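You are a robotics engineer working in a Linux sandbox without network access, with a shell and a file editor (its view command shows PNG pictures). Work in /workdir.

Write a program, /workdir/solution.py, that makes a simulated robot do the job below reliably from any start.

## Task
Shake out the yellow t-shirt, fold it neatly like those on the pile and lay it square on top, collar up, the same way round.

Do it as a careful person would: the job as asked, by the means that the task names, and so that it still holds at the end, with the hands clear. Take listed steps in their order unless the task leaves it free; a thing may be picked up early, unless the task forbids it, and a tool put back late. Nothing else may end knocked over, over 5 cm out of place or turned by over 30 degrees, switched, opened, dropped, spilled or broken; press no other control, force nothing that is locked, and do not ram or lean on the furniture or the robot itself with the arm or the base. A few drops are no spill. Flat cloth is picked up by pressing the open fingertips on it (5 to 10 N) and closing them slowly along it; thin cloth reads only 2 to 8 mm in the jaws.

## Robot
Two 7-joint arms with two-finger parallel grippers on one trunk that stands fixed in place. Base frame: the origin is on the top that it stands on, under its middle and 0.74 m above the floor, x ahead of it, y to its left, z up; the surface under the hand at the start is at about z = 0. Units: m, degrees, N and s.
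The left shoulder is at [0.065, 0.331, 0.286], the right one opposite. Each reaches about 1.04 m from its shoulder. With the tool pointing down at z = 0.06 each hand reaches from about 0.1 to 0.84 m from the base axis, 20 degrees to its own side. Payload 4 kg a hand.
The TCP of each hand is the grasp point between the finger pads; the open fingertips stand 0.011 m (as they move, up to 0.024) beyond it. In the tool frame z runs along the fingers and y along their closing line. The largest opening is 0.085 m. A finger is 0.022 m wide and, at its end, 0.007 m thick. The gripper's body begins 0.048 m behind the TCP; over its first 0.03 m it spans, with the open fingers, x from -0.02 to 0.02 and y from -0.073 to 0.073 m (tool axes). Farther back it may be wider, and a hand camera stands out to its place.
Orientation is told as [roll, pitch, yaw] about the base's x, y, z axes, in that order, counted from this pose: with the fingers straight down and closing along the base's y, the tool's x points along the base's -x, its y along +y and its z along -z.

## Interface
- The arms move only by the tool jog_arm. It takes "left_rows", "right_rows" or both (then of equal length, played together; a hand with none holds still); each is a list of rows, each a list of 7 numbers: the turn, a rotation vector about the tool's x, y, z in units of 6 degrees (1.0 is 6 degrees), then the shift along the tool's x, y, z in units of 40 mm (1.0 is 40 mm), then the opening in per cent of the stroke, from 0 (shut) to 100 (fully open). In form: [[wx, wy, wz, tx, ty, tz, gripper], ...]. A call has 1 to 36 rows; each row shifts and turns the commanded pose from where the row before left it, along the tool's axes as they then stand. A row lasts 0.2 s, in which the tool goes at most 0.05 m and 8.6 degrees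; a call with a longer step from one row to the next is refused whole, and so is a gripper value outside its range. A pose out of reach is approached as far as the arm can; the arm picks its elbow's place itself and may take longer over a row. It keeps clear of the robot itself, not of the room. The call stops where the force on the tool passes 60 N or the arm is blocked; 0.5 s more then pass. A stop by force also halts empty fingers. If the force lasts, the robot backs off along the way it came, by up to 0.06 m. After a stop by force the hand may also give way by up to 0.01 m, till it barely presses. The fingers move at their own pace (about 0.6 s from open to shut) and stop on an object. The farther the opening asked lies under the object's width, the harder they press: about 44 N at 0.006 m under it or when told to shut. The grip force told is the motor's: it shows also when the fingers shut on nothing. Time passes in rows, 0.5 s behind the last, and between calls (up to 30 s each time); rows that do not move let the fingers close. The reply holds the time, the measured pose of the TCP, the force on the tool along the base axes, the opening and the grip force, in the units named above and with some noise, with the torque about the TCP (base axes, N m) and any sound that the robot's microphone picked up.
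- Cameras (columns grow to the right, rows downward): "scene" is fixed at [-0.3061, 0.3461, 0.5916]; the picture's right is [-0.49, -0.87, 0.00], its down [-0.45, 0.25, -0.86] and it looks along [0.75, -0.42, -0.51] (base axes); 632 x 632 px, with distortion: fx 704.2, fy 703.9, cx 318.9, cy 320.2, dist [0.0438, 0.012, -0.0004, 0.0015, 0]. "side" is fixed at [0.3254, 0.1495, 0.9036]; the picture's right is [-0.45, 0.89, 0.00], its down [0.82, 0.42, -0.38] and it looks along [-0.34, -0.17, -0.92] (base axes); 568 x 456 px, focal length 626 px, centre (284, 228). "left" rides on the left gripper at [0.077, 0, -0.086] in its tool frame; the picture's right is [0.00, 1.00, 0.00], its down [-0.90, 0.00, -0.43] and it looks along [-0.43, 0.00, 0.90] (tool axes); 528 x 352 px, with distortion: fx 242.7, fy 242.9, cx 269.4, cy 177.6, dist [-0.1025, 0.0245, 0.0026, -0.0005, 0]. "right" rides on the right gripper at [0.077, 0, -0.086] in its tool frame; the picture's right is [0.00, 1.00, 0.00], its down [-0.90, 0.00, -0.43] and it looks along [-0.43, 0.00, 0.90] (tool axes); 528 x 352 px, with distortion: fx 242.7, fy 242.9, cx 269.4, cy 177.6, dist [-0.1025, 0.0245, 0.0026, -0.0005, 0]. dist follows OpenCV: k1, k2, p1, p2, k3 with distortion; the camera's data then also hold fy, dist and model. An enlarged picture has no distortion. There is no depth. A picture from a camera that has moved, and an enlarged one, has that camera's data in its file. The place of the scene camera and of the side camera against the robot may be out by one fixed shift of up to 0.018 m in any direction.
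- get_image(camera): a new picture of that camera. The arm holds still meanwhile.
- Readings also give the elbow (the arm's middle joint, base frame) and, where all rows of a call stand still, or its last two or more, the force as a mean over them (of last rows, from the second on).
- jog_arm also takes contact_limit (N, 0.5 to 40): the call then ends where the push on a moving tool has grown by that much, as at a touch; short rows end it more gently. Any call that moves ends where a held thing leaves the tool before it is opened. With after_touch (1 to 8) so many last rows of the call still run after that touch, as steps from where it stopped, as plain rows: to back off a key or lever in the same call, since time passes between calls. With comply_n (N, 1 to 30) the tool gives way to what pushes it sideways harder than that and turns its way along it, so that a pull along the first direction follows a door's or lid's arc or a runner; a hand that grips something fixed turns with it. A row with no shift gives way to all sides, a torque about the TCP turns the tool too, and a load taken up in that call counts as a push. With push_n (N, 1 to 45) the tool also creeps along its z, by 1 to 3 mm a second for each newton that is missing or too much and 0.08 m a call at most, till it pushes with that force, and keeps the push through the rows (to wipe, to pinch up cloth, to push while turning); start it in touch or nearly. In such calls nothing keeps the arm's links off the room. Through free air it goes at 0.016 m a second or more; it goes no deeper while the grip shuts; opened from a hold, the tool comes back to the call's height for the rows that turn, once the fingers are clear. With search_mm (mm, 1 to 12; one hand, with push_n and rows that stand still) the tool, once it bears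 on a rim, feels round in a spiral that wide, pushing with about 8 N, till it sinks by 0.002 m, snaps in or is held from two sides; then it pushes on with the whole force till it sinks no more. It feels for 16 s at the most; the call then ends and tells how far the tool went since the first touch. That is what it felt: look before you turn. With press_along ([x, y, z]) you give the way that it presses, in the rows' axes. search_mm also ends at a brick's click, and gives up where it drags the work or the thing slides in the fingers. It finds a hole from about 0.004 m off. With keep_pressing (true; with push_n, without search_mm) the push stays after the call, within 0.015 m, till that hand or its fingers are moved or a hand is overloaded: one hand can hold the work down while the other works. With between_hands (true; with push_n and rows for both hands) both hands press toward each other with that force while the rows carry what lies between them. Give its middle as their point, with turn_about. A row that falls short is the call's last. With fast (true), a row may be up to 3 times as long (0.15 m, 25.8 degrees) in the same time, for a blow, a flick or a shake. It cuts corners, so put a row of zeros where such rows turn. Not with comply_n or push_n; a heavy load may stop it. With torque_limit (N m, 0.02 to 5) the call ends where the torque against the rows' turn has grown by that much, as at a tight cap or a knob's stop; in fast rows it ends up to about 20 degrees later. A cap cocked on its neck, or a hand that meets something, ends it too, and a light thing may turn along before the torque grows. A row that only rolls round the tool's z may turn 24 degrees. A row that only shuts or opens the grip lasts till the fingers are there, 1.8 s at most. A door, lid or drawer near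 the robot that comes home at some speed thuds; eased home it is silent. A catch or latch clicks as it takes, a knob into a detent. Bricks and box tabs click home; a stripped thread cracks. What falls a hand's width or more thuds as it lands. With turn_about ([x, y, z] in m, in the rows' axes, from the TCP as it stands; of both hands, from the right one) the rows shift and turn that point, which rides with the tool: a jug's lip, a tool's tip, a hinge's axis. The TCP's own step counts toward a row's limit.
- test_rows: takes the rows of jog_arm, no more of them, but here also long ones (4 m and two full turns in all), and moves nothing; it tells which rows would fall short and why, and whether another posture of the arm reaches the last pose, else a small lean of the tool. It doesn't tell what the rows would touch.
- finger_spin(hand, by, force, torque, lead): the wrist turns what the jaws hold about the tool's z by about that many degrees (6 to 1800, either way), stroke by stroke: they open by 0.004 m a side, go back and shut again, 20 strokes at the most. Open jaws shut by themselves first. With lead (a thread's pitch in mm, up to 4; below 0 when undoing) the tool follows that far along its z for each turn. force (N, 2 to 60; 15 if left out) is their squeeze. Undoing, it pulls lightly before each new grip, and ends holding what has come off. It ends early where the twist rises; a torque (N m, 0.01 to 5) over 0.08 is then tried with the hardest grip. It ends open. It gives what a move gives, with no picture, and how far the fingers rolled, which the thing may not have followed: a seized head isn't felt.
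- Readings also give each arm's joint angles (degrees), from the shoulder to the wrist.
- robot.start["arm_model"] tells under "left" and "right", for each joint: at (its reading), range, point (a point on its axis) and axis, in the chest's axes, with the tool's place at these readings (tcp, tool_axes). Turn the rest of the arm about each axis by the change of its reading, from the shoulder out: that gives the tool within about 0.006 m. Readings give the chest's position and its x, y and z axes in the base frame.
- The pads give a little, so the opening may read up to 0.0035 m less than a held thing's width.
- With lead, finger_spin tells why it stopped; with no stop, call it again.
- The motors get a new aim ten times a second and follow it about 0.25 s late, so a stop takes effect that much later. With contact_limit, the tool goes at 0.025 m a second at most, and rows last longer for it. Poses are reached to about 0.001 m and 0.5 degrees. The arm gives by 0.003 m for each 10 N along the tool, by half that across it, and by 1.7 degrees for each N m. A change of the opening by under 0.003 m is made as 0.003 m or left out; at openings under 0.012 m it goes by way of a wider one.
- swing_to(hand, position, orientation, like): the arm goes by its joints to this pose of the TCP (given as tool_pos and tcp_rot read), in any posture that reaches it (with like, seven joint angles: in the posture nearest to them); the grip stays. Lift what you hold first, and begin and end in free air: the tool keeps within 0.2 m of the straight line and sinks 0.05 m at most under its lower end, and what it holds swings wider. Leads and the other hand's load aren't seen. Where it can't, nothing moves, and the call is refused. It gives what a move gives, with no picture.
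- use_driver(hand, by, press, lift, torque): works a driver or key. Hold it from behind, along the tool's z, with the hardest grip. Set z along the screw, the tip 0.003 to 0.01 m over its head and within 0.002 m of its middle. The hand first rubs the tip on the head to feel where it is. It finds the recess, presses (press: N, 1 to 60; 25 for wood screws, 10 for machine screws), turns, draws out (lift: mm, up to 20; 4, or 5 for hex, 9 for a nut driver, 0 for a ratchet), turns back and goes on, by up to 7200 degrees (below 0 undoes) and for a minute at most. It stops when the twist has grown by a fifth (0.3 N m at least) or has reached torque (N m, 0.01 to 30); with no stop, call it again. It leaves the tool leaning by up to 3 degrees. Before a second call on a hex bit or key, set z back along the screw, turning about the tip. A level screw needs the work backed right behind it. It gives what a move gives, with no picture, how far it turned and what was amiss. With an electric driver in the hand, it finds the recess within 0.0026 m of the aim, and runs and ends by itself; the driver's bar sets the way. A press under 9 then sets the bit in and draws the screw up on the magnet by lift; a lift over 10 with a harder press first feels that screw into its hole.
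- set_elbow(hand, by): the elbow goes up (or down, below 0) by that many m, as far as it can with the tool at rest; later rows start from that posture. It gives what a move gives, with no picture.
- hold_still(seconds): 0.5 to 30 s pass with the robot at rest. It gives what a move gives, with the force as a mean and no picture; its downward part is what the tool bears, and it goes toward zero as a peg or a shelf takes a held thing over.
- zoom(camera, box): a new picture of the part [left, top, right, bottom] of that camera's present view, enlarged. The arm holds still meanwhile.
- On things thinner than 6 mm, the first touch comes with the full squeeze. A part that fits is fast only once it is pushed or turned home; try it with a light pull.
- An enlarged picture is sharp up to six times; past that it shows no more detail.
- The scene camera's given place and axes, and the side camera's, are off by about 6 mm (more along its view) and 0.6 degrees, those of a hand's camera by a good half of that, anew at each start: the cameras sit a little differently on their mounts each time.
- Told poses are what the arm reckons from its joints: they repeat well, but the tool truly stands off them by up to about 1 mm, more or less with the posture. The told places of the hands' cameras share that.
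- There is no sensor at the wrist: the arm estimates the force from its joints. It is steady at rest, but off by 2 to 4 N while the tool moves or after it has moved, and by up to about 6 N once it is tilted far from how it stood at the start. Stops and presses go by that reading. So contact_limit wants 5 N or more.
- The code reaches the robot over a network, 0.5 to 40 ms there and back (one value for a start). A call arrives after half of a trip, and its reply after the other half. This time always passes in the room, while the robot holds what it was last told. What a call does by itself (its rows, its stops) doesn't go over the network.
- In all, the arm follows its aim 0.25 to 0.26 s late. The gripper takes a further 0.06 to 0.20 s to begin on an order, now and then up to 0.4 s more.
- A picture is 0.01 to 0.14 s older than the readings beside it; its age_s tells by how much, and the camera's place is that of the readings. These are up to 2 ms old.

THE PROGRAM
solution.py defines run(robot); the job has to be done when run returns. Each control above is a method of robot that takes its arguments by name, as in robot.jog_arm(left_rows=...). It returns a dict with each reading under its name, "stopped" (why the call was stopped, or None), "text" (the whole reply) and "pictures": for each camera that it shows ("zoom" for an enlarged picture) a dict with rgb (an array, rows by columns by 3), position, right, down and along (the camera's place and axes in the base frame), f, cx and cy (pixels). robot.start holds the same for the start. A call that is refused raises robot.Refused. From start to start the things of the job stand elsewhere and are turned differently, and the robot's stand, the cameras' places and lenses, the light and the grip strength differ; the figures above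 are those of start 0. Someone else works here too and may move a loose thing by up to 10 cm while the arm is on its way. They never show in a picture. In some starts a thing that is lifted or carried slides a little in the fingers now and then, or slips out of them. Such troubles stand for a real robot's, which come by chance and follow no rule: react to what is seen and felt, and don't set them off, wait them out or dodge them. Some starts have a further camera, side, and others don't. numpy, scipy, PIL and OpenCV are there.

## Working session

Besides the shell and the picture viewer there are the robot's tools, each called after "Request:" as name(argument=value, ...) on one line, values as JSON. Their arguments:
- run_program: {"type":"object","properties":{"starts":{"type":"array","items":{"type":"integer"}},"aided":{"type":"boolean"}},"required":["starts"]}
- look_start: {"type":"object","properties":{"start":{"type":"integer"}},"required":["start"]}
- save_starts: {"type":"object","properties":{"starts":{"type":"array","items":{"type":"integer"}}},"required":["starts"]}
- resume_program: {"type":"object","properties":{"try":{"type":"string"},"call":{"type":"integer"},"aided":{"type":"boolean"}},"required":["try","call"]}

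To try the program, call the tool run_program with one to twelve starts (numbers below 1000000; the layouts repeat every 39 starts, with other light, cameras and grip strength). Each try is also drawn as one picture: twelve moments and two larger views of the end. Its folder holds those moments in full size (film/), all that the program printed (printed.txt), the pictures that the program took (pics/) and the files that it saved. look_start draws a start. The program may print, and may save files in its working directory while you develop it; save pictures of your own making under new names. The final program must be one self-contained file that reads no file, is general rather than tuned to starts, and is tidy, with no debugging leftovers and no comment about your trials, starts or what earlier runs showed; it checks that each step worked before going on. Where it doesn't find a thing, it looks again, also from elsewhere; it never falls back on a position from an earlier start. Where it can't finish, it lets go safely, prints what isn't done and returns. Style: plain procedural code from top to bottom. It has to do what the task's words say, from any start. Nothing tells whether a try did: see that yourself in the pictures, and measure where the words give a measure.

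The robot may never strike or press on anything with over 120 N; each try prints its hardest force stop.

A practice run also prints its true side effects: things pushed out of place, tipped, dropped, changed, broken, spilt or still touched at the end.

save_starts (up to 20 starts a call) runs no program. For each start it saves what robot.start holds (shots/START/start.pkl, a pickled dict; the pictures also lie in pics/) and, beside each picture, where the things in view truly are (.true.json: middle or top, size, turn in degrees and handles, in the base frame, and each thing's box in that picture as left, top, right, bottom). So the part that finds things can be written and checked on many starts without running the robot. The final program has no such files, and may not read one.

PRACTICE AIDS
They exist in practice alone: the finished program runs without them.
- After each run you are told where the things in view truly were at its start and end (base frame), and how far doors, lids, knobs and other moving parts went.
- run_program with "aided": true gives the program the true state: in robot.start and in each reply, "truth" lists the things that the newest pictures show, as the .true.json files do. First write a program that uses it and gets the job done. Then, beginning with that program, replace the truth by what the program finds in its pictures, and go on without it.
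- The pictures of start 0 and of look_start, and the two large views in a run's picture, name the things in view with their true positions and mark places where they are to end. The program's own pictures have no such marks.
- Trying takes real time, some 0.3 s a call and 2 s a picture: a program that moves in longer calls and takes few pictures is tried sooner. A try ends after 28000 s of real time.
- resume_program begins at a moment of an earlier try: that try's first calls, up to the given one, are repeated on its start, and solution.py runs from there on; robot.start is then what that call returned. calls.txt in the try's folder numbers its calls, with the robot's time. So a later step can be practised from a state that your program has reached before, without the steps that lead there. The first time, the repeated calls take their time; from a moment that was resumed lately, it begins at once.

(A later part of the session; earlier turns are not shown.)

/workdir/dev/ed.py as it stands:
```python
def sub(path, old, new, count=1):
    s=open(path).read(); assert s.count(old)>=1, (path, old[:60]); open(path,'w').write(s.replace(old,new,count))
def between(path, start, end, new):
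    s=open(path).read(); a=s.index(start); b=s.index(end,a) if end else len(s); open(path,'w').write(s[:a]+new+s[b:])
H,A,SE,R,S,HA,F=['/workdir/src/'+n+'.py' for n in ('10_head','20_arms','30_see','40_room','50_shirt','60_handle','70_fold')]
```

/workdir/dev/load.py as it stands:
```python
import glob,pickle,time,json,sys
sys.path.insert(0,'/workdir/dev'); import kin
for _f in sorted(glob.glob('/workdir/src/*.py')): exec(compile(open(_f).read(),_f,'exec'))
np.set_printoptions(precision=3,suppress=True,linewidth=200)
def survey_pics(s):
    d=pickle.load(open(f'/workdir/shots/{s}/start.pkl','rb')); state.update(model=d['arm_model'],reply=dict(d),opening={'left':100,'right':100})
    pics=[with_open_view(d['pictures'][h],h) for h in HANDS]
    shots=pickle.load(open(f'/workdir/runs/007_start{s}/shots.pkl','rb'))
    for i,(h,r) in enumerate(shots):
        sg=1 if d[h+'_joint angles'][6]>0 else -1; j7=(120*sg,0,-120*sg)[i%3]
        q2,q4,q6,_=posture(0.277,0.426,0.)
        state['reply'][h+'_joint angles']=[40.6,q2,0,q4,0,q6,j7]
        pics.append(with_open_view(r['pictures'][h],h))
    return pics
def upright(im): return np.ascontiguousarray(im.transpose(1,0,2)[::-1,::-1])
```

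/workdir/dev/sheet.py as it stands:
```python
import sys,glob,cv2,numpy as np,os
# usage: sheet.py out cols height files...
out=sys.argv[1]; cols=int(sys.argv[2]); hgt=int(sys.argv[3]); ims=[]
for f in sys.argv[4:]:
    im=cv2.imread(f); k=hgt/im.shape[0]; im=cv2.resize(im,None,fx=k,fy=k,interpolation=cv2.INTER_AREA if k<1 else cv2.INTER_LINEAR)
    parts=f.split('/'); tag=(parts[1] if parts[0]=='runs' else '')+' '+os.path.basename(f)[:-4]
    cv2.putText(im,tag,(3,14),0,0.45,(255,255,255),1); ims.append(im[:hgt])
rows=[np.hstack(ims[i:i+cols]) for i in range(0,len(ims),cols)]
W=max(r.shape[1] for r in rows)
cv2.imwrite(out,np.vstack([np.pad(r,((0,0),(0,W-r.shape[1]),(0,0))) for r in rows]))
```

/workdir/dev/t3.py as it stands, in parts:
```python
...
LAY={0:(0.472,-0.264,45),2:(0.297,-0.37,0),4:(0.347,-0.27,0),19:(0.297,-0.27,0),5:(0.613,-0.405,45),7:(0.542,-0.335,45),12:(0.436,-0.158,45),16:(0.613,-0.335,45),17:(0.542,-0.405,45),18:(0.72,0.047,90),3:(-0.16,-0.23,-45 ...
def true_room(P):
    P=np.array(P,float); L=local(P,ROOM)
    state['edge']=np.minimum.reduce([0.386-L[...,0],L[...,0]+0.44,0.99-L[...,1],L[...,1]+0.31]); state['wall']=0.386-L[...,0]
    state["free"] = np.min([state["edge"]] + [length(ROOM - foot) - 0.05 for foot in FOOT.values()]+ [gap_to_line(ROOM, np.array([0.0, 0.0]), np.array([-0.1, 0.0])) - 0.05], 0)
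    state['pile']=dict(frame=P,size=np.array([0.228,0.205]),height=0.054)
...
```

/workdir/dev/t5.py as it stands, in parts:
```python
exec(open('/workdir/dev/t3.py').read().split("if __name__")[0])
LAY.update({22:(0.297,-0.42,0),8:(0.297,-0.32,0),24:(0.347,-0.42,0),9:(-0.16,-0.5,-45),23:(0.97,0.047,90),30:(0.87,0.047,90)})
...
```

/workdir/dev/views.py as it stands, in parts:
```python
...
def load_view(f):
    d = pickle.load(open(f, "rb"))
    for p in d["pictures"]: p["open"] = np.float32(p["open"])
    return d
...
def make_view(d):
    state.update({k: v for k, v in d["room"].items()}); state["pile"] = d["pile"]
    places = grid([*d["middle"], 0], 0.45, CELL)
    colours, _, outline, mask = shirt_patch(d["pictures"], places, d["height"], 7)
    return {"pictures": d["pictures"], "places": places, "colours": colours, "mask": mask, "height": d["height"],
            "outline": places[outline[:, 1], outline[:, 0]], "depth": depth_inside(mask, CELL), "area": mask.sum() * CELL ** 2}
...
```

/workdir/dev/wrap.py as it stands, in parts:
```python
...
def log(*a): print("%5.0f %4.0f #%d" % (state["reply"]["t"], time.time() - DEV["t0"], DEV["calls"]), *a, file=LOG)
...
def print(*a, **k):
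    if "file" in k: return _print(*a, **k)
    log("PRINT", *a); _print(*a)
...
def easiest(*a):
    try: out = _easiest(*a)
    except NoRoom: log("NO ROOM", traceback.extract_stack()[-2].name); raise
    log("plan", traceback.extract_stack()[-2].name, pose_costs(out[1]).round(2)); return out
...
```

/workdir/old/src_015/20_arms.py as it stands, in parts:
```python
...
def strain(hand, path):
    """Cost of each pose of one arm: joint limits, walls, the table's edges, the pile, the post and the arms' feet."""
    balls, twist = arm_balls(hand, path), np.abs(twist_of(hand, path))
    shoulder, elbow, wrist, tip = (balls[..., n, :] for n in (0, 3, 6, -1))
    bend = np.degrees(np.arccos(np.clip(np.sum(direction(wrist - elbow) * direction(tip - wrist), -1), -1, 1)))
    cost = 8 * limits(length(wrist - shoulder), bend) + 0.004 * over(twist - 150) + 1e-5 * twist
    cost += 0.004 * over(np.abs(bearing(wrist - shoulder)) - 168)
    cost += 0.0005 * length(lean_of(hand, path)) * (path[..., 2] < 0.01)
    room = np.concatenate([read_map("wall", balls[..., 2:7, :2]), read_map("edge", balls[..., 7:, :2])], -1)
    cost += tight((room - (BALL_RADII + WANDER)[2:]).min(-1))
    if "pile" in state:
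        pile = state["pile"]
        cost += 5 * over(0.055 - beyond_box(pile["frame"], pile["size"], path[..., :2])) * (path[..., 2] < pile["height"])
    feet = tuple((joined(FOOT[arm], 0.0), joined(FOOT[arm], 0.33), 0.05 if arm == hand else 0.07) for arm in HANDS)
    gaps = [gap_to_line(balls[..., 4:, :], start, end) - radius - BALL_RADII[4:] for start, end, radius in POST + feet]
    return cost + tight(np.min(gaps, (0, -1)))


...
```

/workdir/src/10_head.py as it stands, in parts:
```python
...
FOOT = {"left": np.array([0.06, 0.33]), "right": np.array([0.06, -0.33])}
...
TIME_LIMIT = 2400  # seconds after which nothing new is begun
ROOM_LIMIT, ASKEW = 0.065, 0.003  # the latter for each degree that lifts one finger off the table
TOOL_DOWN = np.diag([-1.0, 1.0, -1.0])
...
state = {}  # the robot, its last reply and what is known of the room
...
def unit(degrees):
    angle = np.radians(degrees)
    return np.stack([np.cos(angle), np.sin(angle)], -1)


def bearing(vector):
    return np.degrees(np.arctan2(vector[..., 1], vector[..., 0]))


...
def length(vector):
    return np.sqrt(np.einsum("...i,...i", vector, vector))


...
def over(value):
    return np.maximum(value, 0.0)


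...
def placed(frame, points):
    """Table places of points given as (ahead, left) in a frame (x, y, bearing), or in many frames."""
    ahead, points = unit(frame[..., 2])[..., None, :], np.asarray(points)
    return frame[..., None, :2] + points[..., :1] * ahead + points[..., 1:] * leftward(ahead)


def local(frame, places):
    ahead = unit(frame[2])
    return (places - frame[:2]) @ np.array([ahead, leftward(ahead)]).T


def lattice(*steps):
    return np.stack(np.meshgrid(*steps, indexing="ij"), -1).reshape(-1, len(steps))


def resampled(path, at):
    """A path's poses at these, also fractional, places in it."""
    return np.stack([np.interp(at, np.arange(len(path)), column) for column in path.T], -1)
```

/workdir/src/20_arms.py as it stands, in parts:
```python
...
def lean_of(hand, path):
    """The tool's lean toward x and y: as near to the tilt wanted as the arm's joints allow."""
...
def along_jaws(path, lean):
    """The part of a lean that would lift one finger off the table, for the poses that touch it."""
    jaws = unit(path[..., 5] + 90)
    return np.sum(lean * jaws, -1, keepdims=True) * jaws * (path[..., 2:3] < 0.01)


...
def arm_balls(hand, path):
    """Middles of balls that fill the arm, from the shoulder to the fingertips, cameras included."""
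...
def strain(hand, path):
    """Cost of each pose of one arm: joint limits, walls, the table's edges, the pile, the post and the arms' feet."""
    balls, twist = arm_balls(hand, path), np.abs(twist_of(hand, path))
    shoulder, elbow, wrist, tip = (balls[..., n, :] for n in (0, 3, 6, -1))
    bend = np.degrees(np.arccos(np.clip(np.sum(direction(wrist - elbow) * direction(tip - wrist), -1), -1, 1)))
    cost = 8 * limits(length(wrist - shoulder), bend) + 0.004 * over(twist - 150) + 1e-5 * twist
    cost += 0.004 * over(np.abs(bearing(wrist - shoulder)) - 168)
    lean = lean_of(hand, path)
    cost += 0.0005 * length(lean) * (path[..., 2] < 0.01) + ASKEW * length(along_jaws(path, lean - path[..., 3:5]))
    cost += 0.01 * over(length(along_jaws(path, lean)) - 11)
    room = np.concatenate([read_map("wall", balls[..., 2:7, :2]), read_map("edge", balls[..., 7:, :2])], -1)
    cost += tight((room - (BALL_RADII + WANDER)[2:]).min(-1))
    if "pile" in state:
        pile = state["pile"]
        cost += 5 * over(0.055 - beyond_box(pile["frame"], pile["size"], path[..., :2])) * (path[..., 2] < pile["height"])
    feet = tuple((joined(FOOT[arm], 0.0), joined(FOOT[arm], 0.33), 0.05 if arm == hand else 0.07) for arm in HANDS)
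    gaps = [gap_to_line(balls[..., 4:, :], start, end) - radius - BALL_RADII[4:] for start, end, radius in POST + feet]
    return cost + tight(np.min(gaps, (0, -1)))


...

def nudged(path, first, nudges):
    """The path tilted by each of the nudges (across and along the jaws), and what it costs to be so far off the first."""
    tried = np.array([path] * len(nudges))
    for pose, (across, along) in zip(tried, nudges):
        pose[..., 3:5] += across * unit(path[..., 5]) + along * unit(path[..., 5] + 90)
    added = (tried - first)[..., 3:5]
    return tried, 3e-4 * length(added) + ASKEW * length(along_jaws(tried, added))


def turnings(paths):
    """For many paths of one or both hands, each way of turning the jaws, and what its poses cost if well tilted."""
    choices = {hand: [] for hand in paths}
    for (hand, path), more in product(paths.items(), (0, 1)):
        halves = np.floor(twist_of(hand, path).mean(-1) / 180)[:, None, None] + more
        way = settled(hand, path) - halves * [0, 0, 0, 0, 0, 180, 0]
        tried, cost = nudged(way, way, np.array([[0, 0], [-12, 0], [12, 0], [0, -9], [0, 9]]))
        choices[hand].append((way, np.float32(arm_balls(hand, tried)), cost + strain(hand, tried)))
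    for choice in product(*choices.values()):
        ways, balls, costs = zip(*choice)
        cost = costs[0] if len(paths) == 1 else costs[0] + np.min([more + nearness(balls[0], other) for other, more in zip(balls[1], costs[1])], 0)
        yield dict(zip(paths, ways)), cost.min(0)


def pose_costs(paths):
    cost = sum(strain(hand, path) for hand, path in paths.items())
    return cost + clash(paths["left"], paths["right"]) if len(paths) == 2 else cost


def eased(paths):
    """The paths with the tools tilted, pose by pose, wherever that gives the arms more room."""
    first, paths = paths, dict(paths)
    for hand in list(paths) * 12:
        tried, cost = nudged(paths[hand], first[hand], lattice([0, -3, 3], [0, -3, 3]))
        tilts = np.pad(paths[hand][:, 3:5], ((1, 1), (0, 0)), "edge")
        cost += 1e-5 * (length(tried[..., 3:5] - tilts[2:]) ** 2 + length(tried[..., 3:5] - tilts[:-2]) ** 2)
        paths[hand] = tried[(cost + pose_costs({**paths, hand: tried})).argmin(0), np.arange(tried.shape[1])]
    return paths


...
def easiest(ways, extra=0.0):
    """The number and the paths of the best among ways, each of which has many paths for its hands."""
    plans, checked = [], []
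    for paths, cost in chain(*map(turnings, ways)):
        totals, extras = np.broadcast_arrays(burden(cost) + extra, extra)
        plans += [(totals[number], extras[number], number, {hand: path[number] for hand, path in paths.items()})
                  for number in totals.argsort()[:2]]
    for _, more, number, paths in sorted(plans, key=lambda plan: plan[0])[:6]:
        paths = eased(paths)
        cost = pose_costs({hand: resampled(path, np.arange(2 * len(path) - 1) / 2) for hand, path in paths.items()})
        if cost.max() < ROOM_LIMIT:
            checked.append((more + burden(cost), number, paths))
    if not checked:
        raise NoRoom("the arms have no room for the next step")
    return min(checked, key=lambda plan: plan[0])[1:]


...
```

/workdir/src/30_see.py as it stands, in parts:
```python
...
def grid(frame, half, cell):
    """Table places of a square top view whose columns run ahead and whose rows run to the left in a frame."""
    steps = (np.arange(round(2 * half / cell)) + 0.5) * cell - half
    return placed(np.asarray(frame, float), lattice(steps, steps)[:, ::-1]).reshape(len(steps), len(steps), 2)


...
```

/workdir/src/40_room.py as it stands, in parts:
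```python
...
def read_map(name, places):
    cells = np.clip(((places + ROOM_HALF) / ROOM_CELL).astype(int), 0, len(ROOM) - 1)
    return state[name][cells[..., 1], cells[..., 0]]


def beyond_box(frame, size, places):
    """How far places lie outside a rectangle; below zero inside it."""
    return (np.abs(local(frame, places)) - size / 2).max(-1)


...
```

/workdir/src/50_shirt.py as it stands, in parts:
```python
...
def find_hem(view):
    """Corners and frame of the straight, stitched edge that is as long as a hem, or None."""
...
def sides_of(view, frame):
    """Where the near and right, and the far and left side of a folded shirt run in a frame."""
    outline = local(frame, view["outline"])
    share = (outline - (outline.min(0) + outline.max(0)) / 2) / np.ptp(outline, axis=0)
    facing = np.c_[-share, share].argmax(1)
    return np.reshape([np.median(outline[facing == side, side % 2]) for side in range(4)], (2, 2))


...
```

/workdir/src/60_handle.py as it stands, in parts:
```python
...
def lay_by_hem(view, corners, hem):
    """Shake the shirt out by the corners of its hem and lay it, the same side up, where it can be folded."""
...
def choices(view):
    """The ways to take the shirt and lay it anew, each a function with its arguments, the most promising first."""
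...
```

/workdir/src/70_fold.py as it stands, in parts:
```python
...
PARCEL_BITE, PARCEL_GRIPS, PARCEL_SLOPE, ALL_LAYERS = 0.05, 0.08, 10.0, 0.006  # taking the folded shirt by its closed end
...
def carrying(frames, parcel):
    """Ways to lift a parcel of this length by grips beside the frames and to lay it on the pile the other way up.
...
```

```bash
cd /workdir; cat > dev/s1.py <<'E'
import sys
sys.argv, args = sys.argv[:1], sys.argv[1:]
exec(open('/workdir/dev/views.py').read().split('if __name__')[0])
for r in args:
    fs=sorted(glob.glob(r+'/view*.pkl')); d=load_view(fs[-2]); e=load_view(fs[-1]); v=make_view(d); state.update(d['keep']); state['pile']=e['pile']
    L=open(r+'/log.txt').read().split('\n'); fit=[l for l in L if ' fit ' in l][-1]; frame=np.array(fit.split('] [')[-1].split(']')[0].split(),float)
    (near, right), (far, left) = sides_of(v, frame)
    grips = np.r_[placed(frame, [[near + PARCEL_BITE, (left + right) / 2]])[0], frame[2]]
    paths = easiest(sum(map(share_out, carrying(grips[None], far - near)), []))[1]
    o=local(frame,v['outline']); ends=[np.median(o[(np.abs(o[:,1]-y)<0.015)&(o[:,0]<0.3),0]) for y in (-0.08,0.08)]
    t=d['truth']['yellow t-shirt']
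    print(r[5:],'near end at R,L',np.round(ends,3),'neck',local(frame,np.array(t['neck'][:2])),'hem corners',local(frame,np.array(t['own_corners'])[:2,:2]).ravel())
    for h,p in paths.items():
        ln=lean_of(h,p); P=state['pile']['frame']
        print('   ',h,'side on pile %+d'%np.sign(local(P,p[-1,:2])[1]),'pinch lean(in,left)',local(np.r_[0,0,frame[2]],ln[0]).round(),'lay lean(collar,left)',local(np.r_[0,0,P[2]],ln[7:]).round().ravel())
    print('   ',[l.split('pinched')[1] for l in L if 'pinched' in l][-1]); print('   ',[l.split('release')[1] for l in L if 'release' in l][-1])
E
python3 dev/s1.py runs/023_start{82,91,94,85,95,96,108}
```

```text
023_start82 near end at R,L [0.217 0.216] neck [ 0.457 -0.026] hem corners [ 0.433 -0.056  0.43   0.029]
    left side on pile +1 pinch lean(in,left) [10.  7.] lay lean(collar,left) [ 0. -7.  0. -7.  0. -7.  0. -7.  0. -7.  0. -7.]
    right side on pile -1 pinch lean(in,left) [10. -7.] lay lean(collar,left) [ 0.  7.  0.  7.  0.  7.  0.  7.  0.  7. -1.  7.]
     l[  0.316   0.071   0.006 174.972] F[0.7, 3.1, 13.6] w8.4/27 e0.03 r[   0.475    0.061    0.007 -185.108] F[-1.5, 4.6, 9.8] w8.4/22 e0.01
     l[ 0.265 -0.19   0.082 90.113] F[0.7, 0.2, -0.4] w7.7/23 e0.04 r[   0.264   -0.354    0.082 -270.117] F[1.8, 1.8, 2.5] w7.3/18 e0.01
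023_start91 near end at R,L [0.218 0.219] neck [ 0.459 -0.005] hem corners [ 0.451 -0.051  0.449  0.052]
    left side on pile +1 pinch lean(in,left) [10.  4.] lay lean(collar,left) [  3. -10.   0.  -7.   0.  -7.   0.  -7.   0.  -7.   0.  -7.]
    right side on pile -1 pinch lean(in,left) [10. -7.] lay lean(collar,left) [0. 7. 0. 7. 0. 7. 0. 7. 0. 7. 0. 7.]
     l[  0.237   0.088   0.006 149.724] F[1.5, 5.2, 17.4] w8.1/32 e0.05 r[   0.378    0.012    0.007 -209.646] F[1.1, 4.4, 13.2] w8.1/23 e0.03
     l[ 0.266 -0.235  0.082 89.712] F[2.2, -2.6, 1.2] w7.5/30 e0.03 r[   0.265   -0.401    0.082 -269.813] F[2.6, 1.2, 0.9] w7.3/19 e0.00
023_start94 near end at R,L [0.216 0.216] neck [ 0.459 -0.003] hem corners [ 0.446 -0.033  0.444  0.039]
    left side on pile +1 pinch lean(in,left) [10.  7.] lay lean(collar,left) [  2. -21.  -0. -20.  -4. -22.  -4. -20.  -4. -19.  -2. -16.]
    right side on pile -1 pinch lean(in,left) [10. -7.] lay lean(collar,left) [12. -4.  3.  4.  0.  7.  0.  7.  0.  7.  0.  7.]
     l[  0.294  -0.055   0.007 123.232] F[2.4, 1.2, 11.9] w10.4/28 e0.02 r[   0.384   -0.184    0.006 -236.211] F[2.5, 1.6, 15.1] w8.4/30 e0.01
     l[  0.505  -0.343   0.084 135.058] F[2.5, 0.0, 0.5] w9.2/23 e0.00 r[   0.622   -0.459    0.083 -225.106] F[-0.9, 1.1, 1.3] w7.2/26 e0.01
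023_start85 near end at R,L [0.218 0.218] neck [ 0.453 -0.002] hem corners [ 0.438 -0.027  0.436  0.035]
    left side on pile +1 pinch lean(in,left) [10.  7.] lay lean(collar,left) [  0. -11.  -3. -14.  -4. -16.  -3. -15.  -0. -14.  -1. -10.]
    right side on pile -1 pinch lean(in,left) [10. -7.] lay lean(collar,left) [ 2.  5. -0.  7. -0.  7. -0.  7. -0.  7. -0.  7.]
     l[  0.259  -0.086   0.007 198.55 ] F[1.0, 4.3, 14.2] w8.3/28 e0.02 r[   0.411   -0.031    0.006 -162.01 ] F[-2.0, 1.1, 11.3] w10.9/28 e0.01
     l[  0.432  -0.338   0.082 135.066] F[2.2, -0.4, -0.4] w7.0/24 e0.01 r[   0.549   -0.455    0.082 -225.318] F[-1.4, 2.1, -0.9] w9.6/25 e0.04
023_start95 near end at R,L [0.22  0.215] neck [0.452 0.002] hem corners [ 0.443 -0.046  0.435  0.032]
    left side on pile +1 pinch lean(in,left) [10. 19.] lay lean(collar,left) [ -0. -22.  -2. -19.  -3. -19.  -3. -21.  -3. -20.  -4. -19.]
    right side on pile -1 pinch lean(in,left) [  3. -10.] lay lean(collar,left) [ 2.  5. -0.  7. -0.  7.  0.  7. -0.  7.  0.  7.]
     l[ 0.358  0.023  0.008 36.907] F[3.0, -3.6, 10.4] w8.8/20 e0.04 r[   0.23    -0.07     0.007 -143.537] F[2.3, -0.6, 16.6] w9.9/24 e0.00
     l[  0.428  -0.403   0.087 134.771] F[1.6, -1.1, 1.5] w7.9/16 e0.01 r[  0.546  -0.521   0.087 -45.224] F[-0.1, 4.6, 1.1] w8.4/20 e0.02
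023_start96 near end at R,L [0.218 0.213] neck [ 0.46  -0.012] hem corners [ 0.431 -0.037  0.428  0.041]
    left side on pile -1 pinch lean(in,left) [10. -7.] lay lean(collar,left) [-10. -16. -14. -16. -16. -15. -15. -15. -18. -13. -22. -15.]
    right side on pile +1 pinch lean(in,left) [10.  7.] lay lean(collar,left) [ 14. -16.   6. -14.   3. -13.   3. -13.   3. -10.   3. -10.]
     l[  0.5    -0.029   0.007 177.153] F[-0.4, 2.1, 11.3] w9.5/24 e0.02 r[   0.34    -0.016    0.007 -182.831] F[0.7, 5.5, 13.7] w10.1/26 e0.02
     l[  0.808  -0.046   0.084 179.714] F[-2.0, 2.4, 2.7] w9.1/23 e0.01 r[   0.644   -0.045    0.083 -180.032] F[2.9, 1.7, 2.4] w8.4/22 e0.00
023_start108 near end at R,L [0.216 0.215] neck [0.452 0.003] hem corners [ 0.435 -0.053  0.424  0.042]
    left side on pile -1 pinch lean(in,left) [10. -7.] lay lean(collar,left) [-12. -29. -19. -29. -25. -29. -26. -27. -27. -28. -36. -30.]
    right side on pile +1 pinch lean(in,left) [10.  7.] lay lean(collar,left) [ 20. -31.  15. -27.  14. -22.  11. -20.  12. -20.   9. -16.]
     l[  0.514  -0.058   0.007 174.405] F[-0.3, 0.8, 13.2] w8.8/23 e0.01 r[   0.354   -0.038    0.006 -185.624] F[-1.1, 1.9, 6.0] w9.1/23 e0.02
     l[  0.901  -0.043   0.085 180.02 ] F[-2.1, -1.9, 1.9] w8.1/22 e0.03 r[   0.735   -0.04     0.085 -180.019] F[2.9, -2.1, -3.9] w8.1/20 e0.01
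```

```bash
cd /workdir; sed -n '155,157p' runs/023_start83/calls.txt | cut -c1-300; cat > dev/s2.py <<'E'
# replan hem pinches of recorded views and print the slopes along the jaws
import sys
sys.argv, args = sys.argv[:1], sys.argv[1:]
exec(open('/workdir/dev/views.py').read().split('if __name__')[0])
class Got(Exception): pass
def pinch(paths,opening,least=0,outward=(0,0),view=None):
    print('    ',[(h[0],p[0,:2].round(2).tolist(),'reach %.2f'%length(p[0,:2]-FOOT[h]),'in %.0f across %.0f'%tuple(local(np.r_[0,0,bearing(-np.array(outward))],lean_of(h,p[0])))) for h,p in paths.items()]); raise Got
for r in args:
    L=open(r+'/log.txt').read().split('\n'); n=0
    for i,l in enumerate(L):
        if ' VIEW ' in l: n=int(l.split('VIEW')[1].split()[0])
        if 'plan lay_by_hem' in l:
            d=load_view(r+'/view%02d.pkl'%n); v=make_view(d); state.update(d['keep']); cl=[x for x in L[i:] if ' closed ' in x][:1]
            print(r[5:],n,[x.split()[0] for x in cl[0].split(' w')[1:]] if cl else None,[x.split(']')[0].split()[-1] for x in cl[0].split('F[')[1:]] if cl else None,end='')
            try: lay_by_hem(v,*find_hem(v))
            except Got: pass
E
python3 dev/s2.py runs/023_*
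```

```text
155 414.1 s jog_arm
156 414.1 s get_image
157 417.3 s jog_arm
023_start108 6 ['3.1/21', '3.9/19'] ['4.1', '2.1']     [('l', [0.57, 0.12], 'reach 0.56', 'in 4 across -0'), ('r', [0.28, 0.07], 'reach 0.46', 'in 4 across -0')]
023_start80 4 ['4.3/43', '4.0/13'] ['6.7', '5.6']     [('l', [0.53, 0.46], 'reach 0.49', 'in 4 across 0'), ('r', [0.32, 0.25], 'reach 0.63', 'in 4 across 0')]
023_start80 6 ['2.5/43', '2.9/41'] ['10.1', '5.7']     [('l', [0.21, 0.35], 'reach 0.15', 'in 10 across -17'), ('r', [0.52, 0.35], 'reach 0.82', 'in -8 across 19')]
023_start80 8 ['4.0/29', '2.5/42'] ['6.2', '8.8']     [('l', [0.55, 0.04], 'reach 0.57', 'in 4 across 0'), ('r', [0.25, 0.04], 'reach 0.42', 'in 4 across 0')]
023_start82 4 ['3.2/37', '3.5/11'] ['4.7', '5.2']     [('l', [0.59, 0.49], 'reach 0.55', 'in 4 across 3'), ('r', [0.37, 0.33], 'reach 0.73', 'in 4 across 4')]
023_start82 6 ['2.8/38', '3.2/36'] ['3.7', '6.5']     [('l', [0.54, 0.4], 'reach 0.49', 'in 4 across -0'), ('r', [0.48, 0.1], 'reach 0.60', 'in 4 across -0')]
023_start83 5 ['2.3/44', '2.3/44'] ['5.9', '3.9']     [('l', [0.33, -0.03], 'reach 0.45', 'in 4 across -0'), ('r', [0.52, -0.26], 'reach 0.47', 'in 4 across -0')]
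023_start83 7 ['1.7/30', '2.3/42'] ['4.4', '8.3']     [('l', [0.4, -0.31], 'reach 0.72', 'in -8 across 2'), ('r', [0.21, -0.08], 'reach 0.29', 'in 10 across -12')]
023_start83 8 ['0.0/35', '4.0/11'] ['5.0', '16.2']     [('l', [0.41, -0.29], 'reach 0.71', 'in -11 across 3'), ('r', [0.22, -0.07], 'reach 0.31', 'in 12 across -6')]
023_start83 10 ['0.0/27', '2.3/44'] ['5.3', '9.3']     [('l', [0.43, -0.32], 'reach 0.75', 'in -9 across -2'), ('r', [0.2, -0.13], 'reach 0.25', 'in 1 across -14')]
023_start83 12 None None     [('l', [0.4, -0.3], 'reach 0.72', 'in -4 across 2'), ('r', [0.18, -0.1], 'reach 0.25', 'in 4 across -12')]
023_start85 5 ['6.7/3', '2.6/27'] ['7.9', '9.8']     [('l', [0.3, 0.19], 'reach 0.27', 'in 4 across -0'), ('r', [0.14, -0.07], 'reach 0.27', 'in -5 across 0')]
023_start86 5 ['3.2/15', '3.2/22'] ['3.6', '3.9']     [('l', [0.46, 0.24], 'reach 0.41', 'in 4 across 0'), ('r', [0.48, -0.05], 'reach 0.51', 'in 4 across 0')]
023_start86 7 ['4.0/13', '3.6/16'] ['6.0', '5.2']     [('l', [0.42, 0.26], 'reach 0.36', 'in 4 across 0'), ('r', [0.48, -0.04], 'reach 0.51', 'in 4 across 0')]
023_start86 9 ['3.6/22', '0.0/3'] ['5.2', '4.1']     [('l', [0.48, 0.4], 'reach 0.43', 'in 4 across 9'), ('r', [0.22, 0.41], 'reach 0.75', 'in -8 across -12')]
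023_start86 10 ['4.4/5', '2.5/20'] ['9.3', '4.8']     [('l', [0.22, 0.39], 'reach 0.17', 'in 11 across -10'), ('r', [0.48, 0.39], 'reach 0.83', 'in -11 across 22')]
023_start88 10 ['6.5/6', '2.8/18'] ['12.8', '4.0']     [('l', [0.12, 0.2], 'reach 0.15', 'in 1 across -23'), ('r', [0.36, 0.05], 'reach 0.49', 'in 4 across -3')]
023_start89 4 ['4.5/34', '3.2/34'] ['5.8', '4.3']     [('l', [0.53, 0.45], 'reach 0.49', 'in 4 across -0'), ('r', [0.33, 0.21], 'reach 0.61', 'in 4 across -0')]
023_start89 6 ['2.9/11', '1.9/26'] ['5.7', '5.8']     [('l', [0.55, 0.38], 'reach 0.49', 'in 4 across 15'), ('r', [0.24, 0.43], 'reach 0.78', 'in -11 across -10')]
023_start89 8 ['4.0/30', '0.0/5'] ['5.4', '7.1']     [('l', [0.27, 0.38], 'reach 0.21', 'in 4 across -6'), ('r', [0.57, 0.32], 'reach 0.83', 'in -11 across 21')]
023_start91 4 ['3.1/38', '3.6/38'] ['5.1', '4.9']     [('l', [0.56, 0.41], 'reach 0.51', 'in 4 across -0'), ('r', [0.32, 0.25], 'reach 0.63', 'in 4 across -0')]
023_start91 6 ['3.1/31', '4.4/14'] ['5.5', '5.4']     [('l', [0.45, 0.46], 'reach 0.41', 'in 4 across 0'), ('r', [0.51, 0.18], 'reach 0.68', 'in 4 across 0')]
023_start94 5 ['3.6/32', '2.4/24'] ['2.8', '9.0']     [('l', [0.61, -0.09], 'reach 0.69', 'in 4 across -0'), ('r', [0.41, -0.3], 'reach 0.35', 'in 4 across -0')]
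023_start95 5 ['3.3/16', '4.8/5'] ['3.5', '5.5']     [('l', [0.15, -0.1], 'reach 0.44', 'in 4 across -0'), ('r', [0.35, -0.32], 'reach 0.29', 'in 4 across -0')]
023_start96 5 ['3.2/16', '3.5/24'] ['5.8', '6.9']     [('l', [0.52, 0.11], 'reach 0.51', 'in 4 across -0'), ('r', [0.21, 0.07], 'reach 0.43', 'in 4 across -0')]
```

```bash
cd /workdir; python3 - <<'E'
exec(open('/workdir/dev/ed.py').read())
sub(A,'''    lean = lean_of(hand, path)
    cost += 0.0005 * length(lean) * (path[..., 2] < 0.01) + ASKEW * length(along_jaws(path, lean - path[..., 3:5]))
    cost += 0.01 * over(length(along_jaws(path, lean)) - 11)
''','''    cost += 0.0005 * length(lean_of(hand, path)) * (path[..., 2] < 0.01)
''')
between(A,'def nudged(','def turnings(','''def off_tilt(hand, path, first):
    """Cost of leaning off the tilt that was first wanted, above all where that lifts one finger off the table."""
    off = lean_of(hand, path) - first[..., 3:5]
    askew = length(along_jaws(path, off))
    return 3e-4 * length(off) + 0.003 * askew + 0.02 * over(askew - 7)


def nudged(path, nudges):
    """The path tilted by each of the nudges, across and along the jaws."""
    tried = np.array([path] * len(nudges))
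    for pose, (across, along) in zip(tried, nudges):
        pose[..., 3:5] += across * unit(path[..., 5]) + along * unit(path[..., 5] + 90)
    return tried


''')
sub(A,'''        tried, cost = nudged(way, way, np.array([[0, 0], [-12, 0], [12, 0], [0, -9], [0, 9]]))
        choices[hand].append((way, np.float32(arm_balls(hand, tried)), cost + strain(hand, tried)))''','''        tried = nudged(way, [(0, 0), (-12, 0), (12, 0), (0, -7), (0, 7)])
        choices[hand].append((way, np.float32(arm_balls(hand, tried)), strain(hand, tried) + off_tilt(hand, tried, way)))''')
sub(A,'''        tried, cost = nudged(paths[hand], first[hand], lattice([0, -3, 3], [0, -3, 3]))
        tilts = np.pad(paths[hand][:, 3:5], ((1, 1), (0, 0)), "edge")
        cost += 1e-5 * (length(tried[..., 3:5] - tilts[2:]) ** 2 + length(tried[..., 3:5] - tilts[:-2]) ** 2)
        paths[hand] = tried[(cost + pose_costs({**paths, hand: tried})).argmin(0), np.arange(tried.shape[1])]
''','''        tried = nudged(paths[hand], lattice([0, -3, 3], [0, -3, 3]))
        tilts = np.pad(paths[hand][:, 3:5], ((1, 1), (0, 0)), "edge")
        cost = pose_costs({**paths, hand: tried}) + off_tilt(hand, tried, first[hand])
        cost += 1e-5 * (length(tried[..., 3:5] - tilts[2:]) ** 2 + length(tried[..., 3:5] - tilts[:-2]) ** 2)
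        paths[hand] = tried[cost.argmin(0), np.arange(tried.shape[1])]
''')
sub(A,'''    for _, more, number, paths in sorted(plans, key=lambda plan: plan[0])[:6]:
        paths = eased(paths)
        cost = pose_costs({hand: resampled(path, np.arange(2 * len(path) - 1) / 2) for hand, path in paths.items()})
''','''    for _, more, number, first in sorted(plans, key=lambda plan: plan[0])[:6]:
        paths = eased(first)
        cost = pose_costs({hand: resampled(path, np.arange(2 * len(path) - 1) / 2) for hand, path in paths.items()})
        cost[::2] += np.max([off_tilt(hand, paths[hand], first[hand]) for hand in paths], 0)
''')
sub(H,'ROOM_LIMIT, ASKEW = 0.065, 0.003  # the latter for each degree that lifts one finger off the table','ROOM_LIMIT = 0.075')
E
cat > dev/t7.py <<'E'
exec(open('/workdir/dev/t3.py').read().split("if __name__")[0])
LAY.update({22:(0.297,-0.42,0),9:(-0.16,-0.5,-45),23:(0.97,0.047,90),30:(0.82,0.047,90)})
ims=[]
for s in (0,12,23,3,9,27):
    true_room(LAY[s]); pts=grid([0.2,0,0],1.0,0.004); im=np.zeros(pts.shape[:2]+(3,),np.uint8); im[read_map('wall',pts)<0]=(120,100,70); im[read_map('free',pts)>0]=(90,110,140); im[beyond_box(state['pile']['frame'],state['pile']['size'],pts)<0]=(200,60,60)
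    px=lambda p:tuple(int(v) for v in (p-pts[0,0])/0.004)
    for f in FOOT.values():
        for r in (0.25,0.72,0.85): cv2.circle(im,px(f),int(r/0.004),(255,255,255) if r<0.8 else (140,140,140),1)
    P=state['pile']['frame']; cv2.line(im,px(P[:2]),px(P[:2]+0.11*unit(P[2])),(255,255,0),2)
    im=upright(im); cv2.putText(im,str(s),(5,25),0,0.8,(255,255,255),2); ims.append(im)
cv2.imwrite('v/a.png',np.vstack([np.hstack(ims[:3]),np.hstack(ims[3:])])[...,::-1])
E
python3 dev/t7.py; python3 dev/sheet.py v/b.png 3 420 shots/{0,12,23,3,9,27}/pics/000_scene.png; (python3 dev/t5.py 7 17 0 12 > /tmp/a.txt  & python3 dev/t5.py 4 5 18 23 > /tmp/b.txt; wait); cat /tmp/a.txt /tmp/b.txt
```

```text
0 (0.472, -0.264, 45) 21 s by way [25.1, 9.1, 7.5, 6.7, 6.8, 18.2, 12.3, 12.1, 12.5, 3.9, 5.4, 21.9]
    [  0.109   0.234 -63.47 ] cramped 0.000 lay/folds [0.19 0.01 0.12 0.03] carry [0.03 0.01 0.01 0.   0.   0.   0.   0.   0.   0.   0.   0.   0.  ]
    [  0.294  -0.097 119.719] cramped 0.030 lay/folds [0.05 0.09 0.08 0.02] carry [0.16 0.01 0.02 0.01 0.01 0.01 0.01 0.01 0.01 0.01 0.01 0.01 0.01]
7 (0.542, -0.335, 45) 20 s by way [20.7, 9.3, 7.4, 8.9, 4.6, 11.0, 5.1, 4.8, 9.3, 8.5, 9.6, 18.7]
    [  0.487  -0.136 137.692] cramped 0.000 lay/folds [0.01 0.07 0.12 0.01] carry [0.03 0.01 0.01 0.01 0.01 0.01 0.01 0.01 0.01 0.01 0.01 0.01 0.01]
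    [  0.232   0.213 -67.278] cramped 0.000 lay/folds [0.02 0.02 0.03 0.02] carry [0.02 0.   0.   0.   0.   0.   0.   0.   0.   0.   0.   0.   0.  ]
12 (0.436, -0.158, 45) 21 s by way [22.7, 35.9, 7.3, 21.7, 11.9, 23.4, 10.1, 7.6, 11.5, 6.5, 7.5, 20.7]
    [  0.097   0.299 -62.453] cramped 0.035 lay/folds [0.03 0.02 0.16 0.05] carry [0.03 0.01 0.   0.   0.   0.   0.   0.   0.   0.   0.   0.   0.  ]
    [ 0.126 -0.211 70.752] cramped 0.024 lay/folds [0.23 0.12 0.01 0.03] carry [0.1  0.01 0.08 0.01 0.01 0.01 0.01 0.01 0.01 0.01 0.01 0.01 0.01]
17 (0.542, -0.405, 45) 20 s by way [23.6, 8.3, 7.2, 4.6, 3.1, 9.1, 8.2, 5.0, 5.0, 5.3, 14.0, 13.3]
    [  0.446  -0.265 124.812] cramped 0.000 lay/folds [0.01 0.02 0.15 0.01] carry [0.03 0.01 0.01 0.01 0.01 0.01 0.01 0.01 0.01 0.01 0.01 0.02 0.04]
    [   0.309    0.111 -120.233] cramped 0.040 lay/folds [0.12 0.01 0.14 0.01] carry [0.02 0.01 0.02 0.01 0.   0.   0.   0.   0.   0.   0.   0.   0.  ]
4 (0.347, -0.27, 0) 22 s by way [12.3, 10.9, 5.1, 3.1, 0.9, 0.9, 1.3, 0.6, 0.5, 0.9, 17.3, 17.8]
    [  0.444   0.335 -99.003] cramped 0.001 lay/folds [0.05 0.01 0.01 0.07] carry [0.02 0.   0.   0.   0.   0.   0.   0.   0.   0.   0.   0.   0.  ]
    [  0.554   0.045 150.129] cramped 0.000 lay/folds [0.01 0.02 0.01 0.01] carry [0.03 0.01 0.01 0.01 0.01 0.01 0.01 0.01 0.01 0.01 0.01 0.01 0.01]
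5 (0.613, -0.405, 45) 20 s by way [19.8, 10.3, 7.5, 5.9, 0.4, 0.7, 2.0, 0.4, 3.3, 10.9, 13.4, 14.5]
    [   0.557   -0.018 -147.289] cramped 0.000 lay/folds [0.01 0.01 0.02 0.01] carry [0.02 0.   0.01 0.   0.   0.   0.   0.   0.   0.   0.   0.   0.  ]
    [ 0.103 -0.249 61.598] cramped 0.000 lay/folds [0.13 0.08 0.01 0.05] carry [0.1  0.03 0.08 0.01 0.01 0.01 0.01 0.01 0.01 0.01 0.01 0.01 0.03]
18 (0.72, 0.047, 90) 20 s by way [2.5, 9.0, 9.2, 8.8, 9.1, 12.2, 10.9, 4.9, 0.5, 0.6, 3.1, 2.5]
    [  0.411   0.249 -95.959] cramped 0.009 lay/folds [0.02 0.01 0.02 0.01] carry [0.02 0.   0.   0.01 0.01 0.01 0.01 0.01 0.01 0.01 0.01 0.01 0.01]
    [ 0.125  0.025 10.   ] cramped 0.010 lay/folds [0.09 0.02 0.01 0.02] carry [0.02 0.01 0.01 0.01 0.01 0.01 0.01 0.01 0.01 0.01 0.01 0.01 0.01]
23 (0.97, 0.047, 90) 20 s by way [16.1, 16.1, 16.1, 16.1, 18.6, 20.2, 19.4, 19.1, 16.1, 16.1, 16.1, 16.1]
    [ 0.246 -0.013 -2.288] cramped 0.000 lay/folds [0.01 0.01 0.01 0.01] carry [0.02 0.01 0.   0.   0.   0.01 0.05 0.02 0.01 0.02 0.08 0.2  0.28]
    [  0.606  -0.114 142.023] cramped 0.000 lay/folds [0.05 0.01 0.01 0.01] carry [0.3  0.13 0.09 0.05 0.01 0.01 0.19 0.16 0.14 0.1  0.15 0.26 0.34]
```

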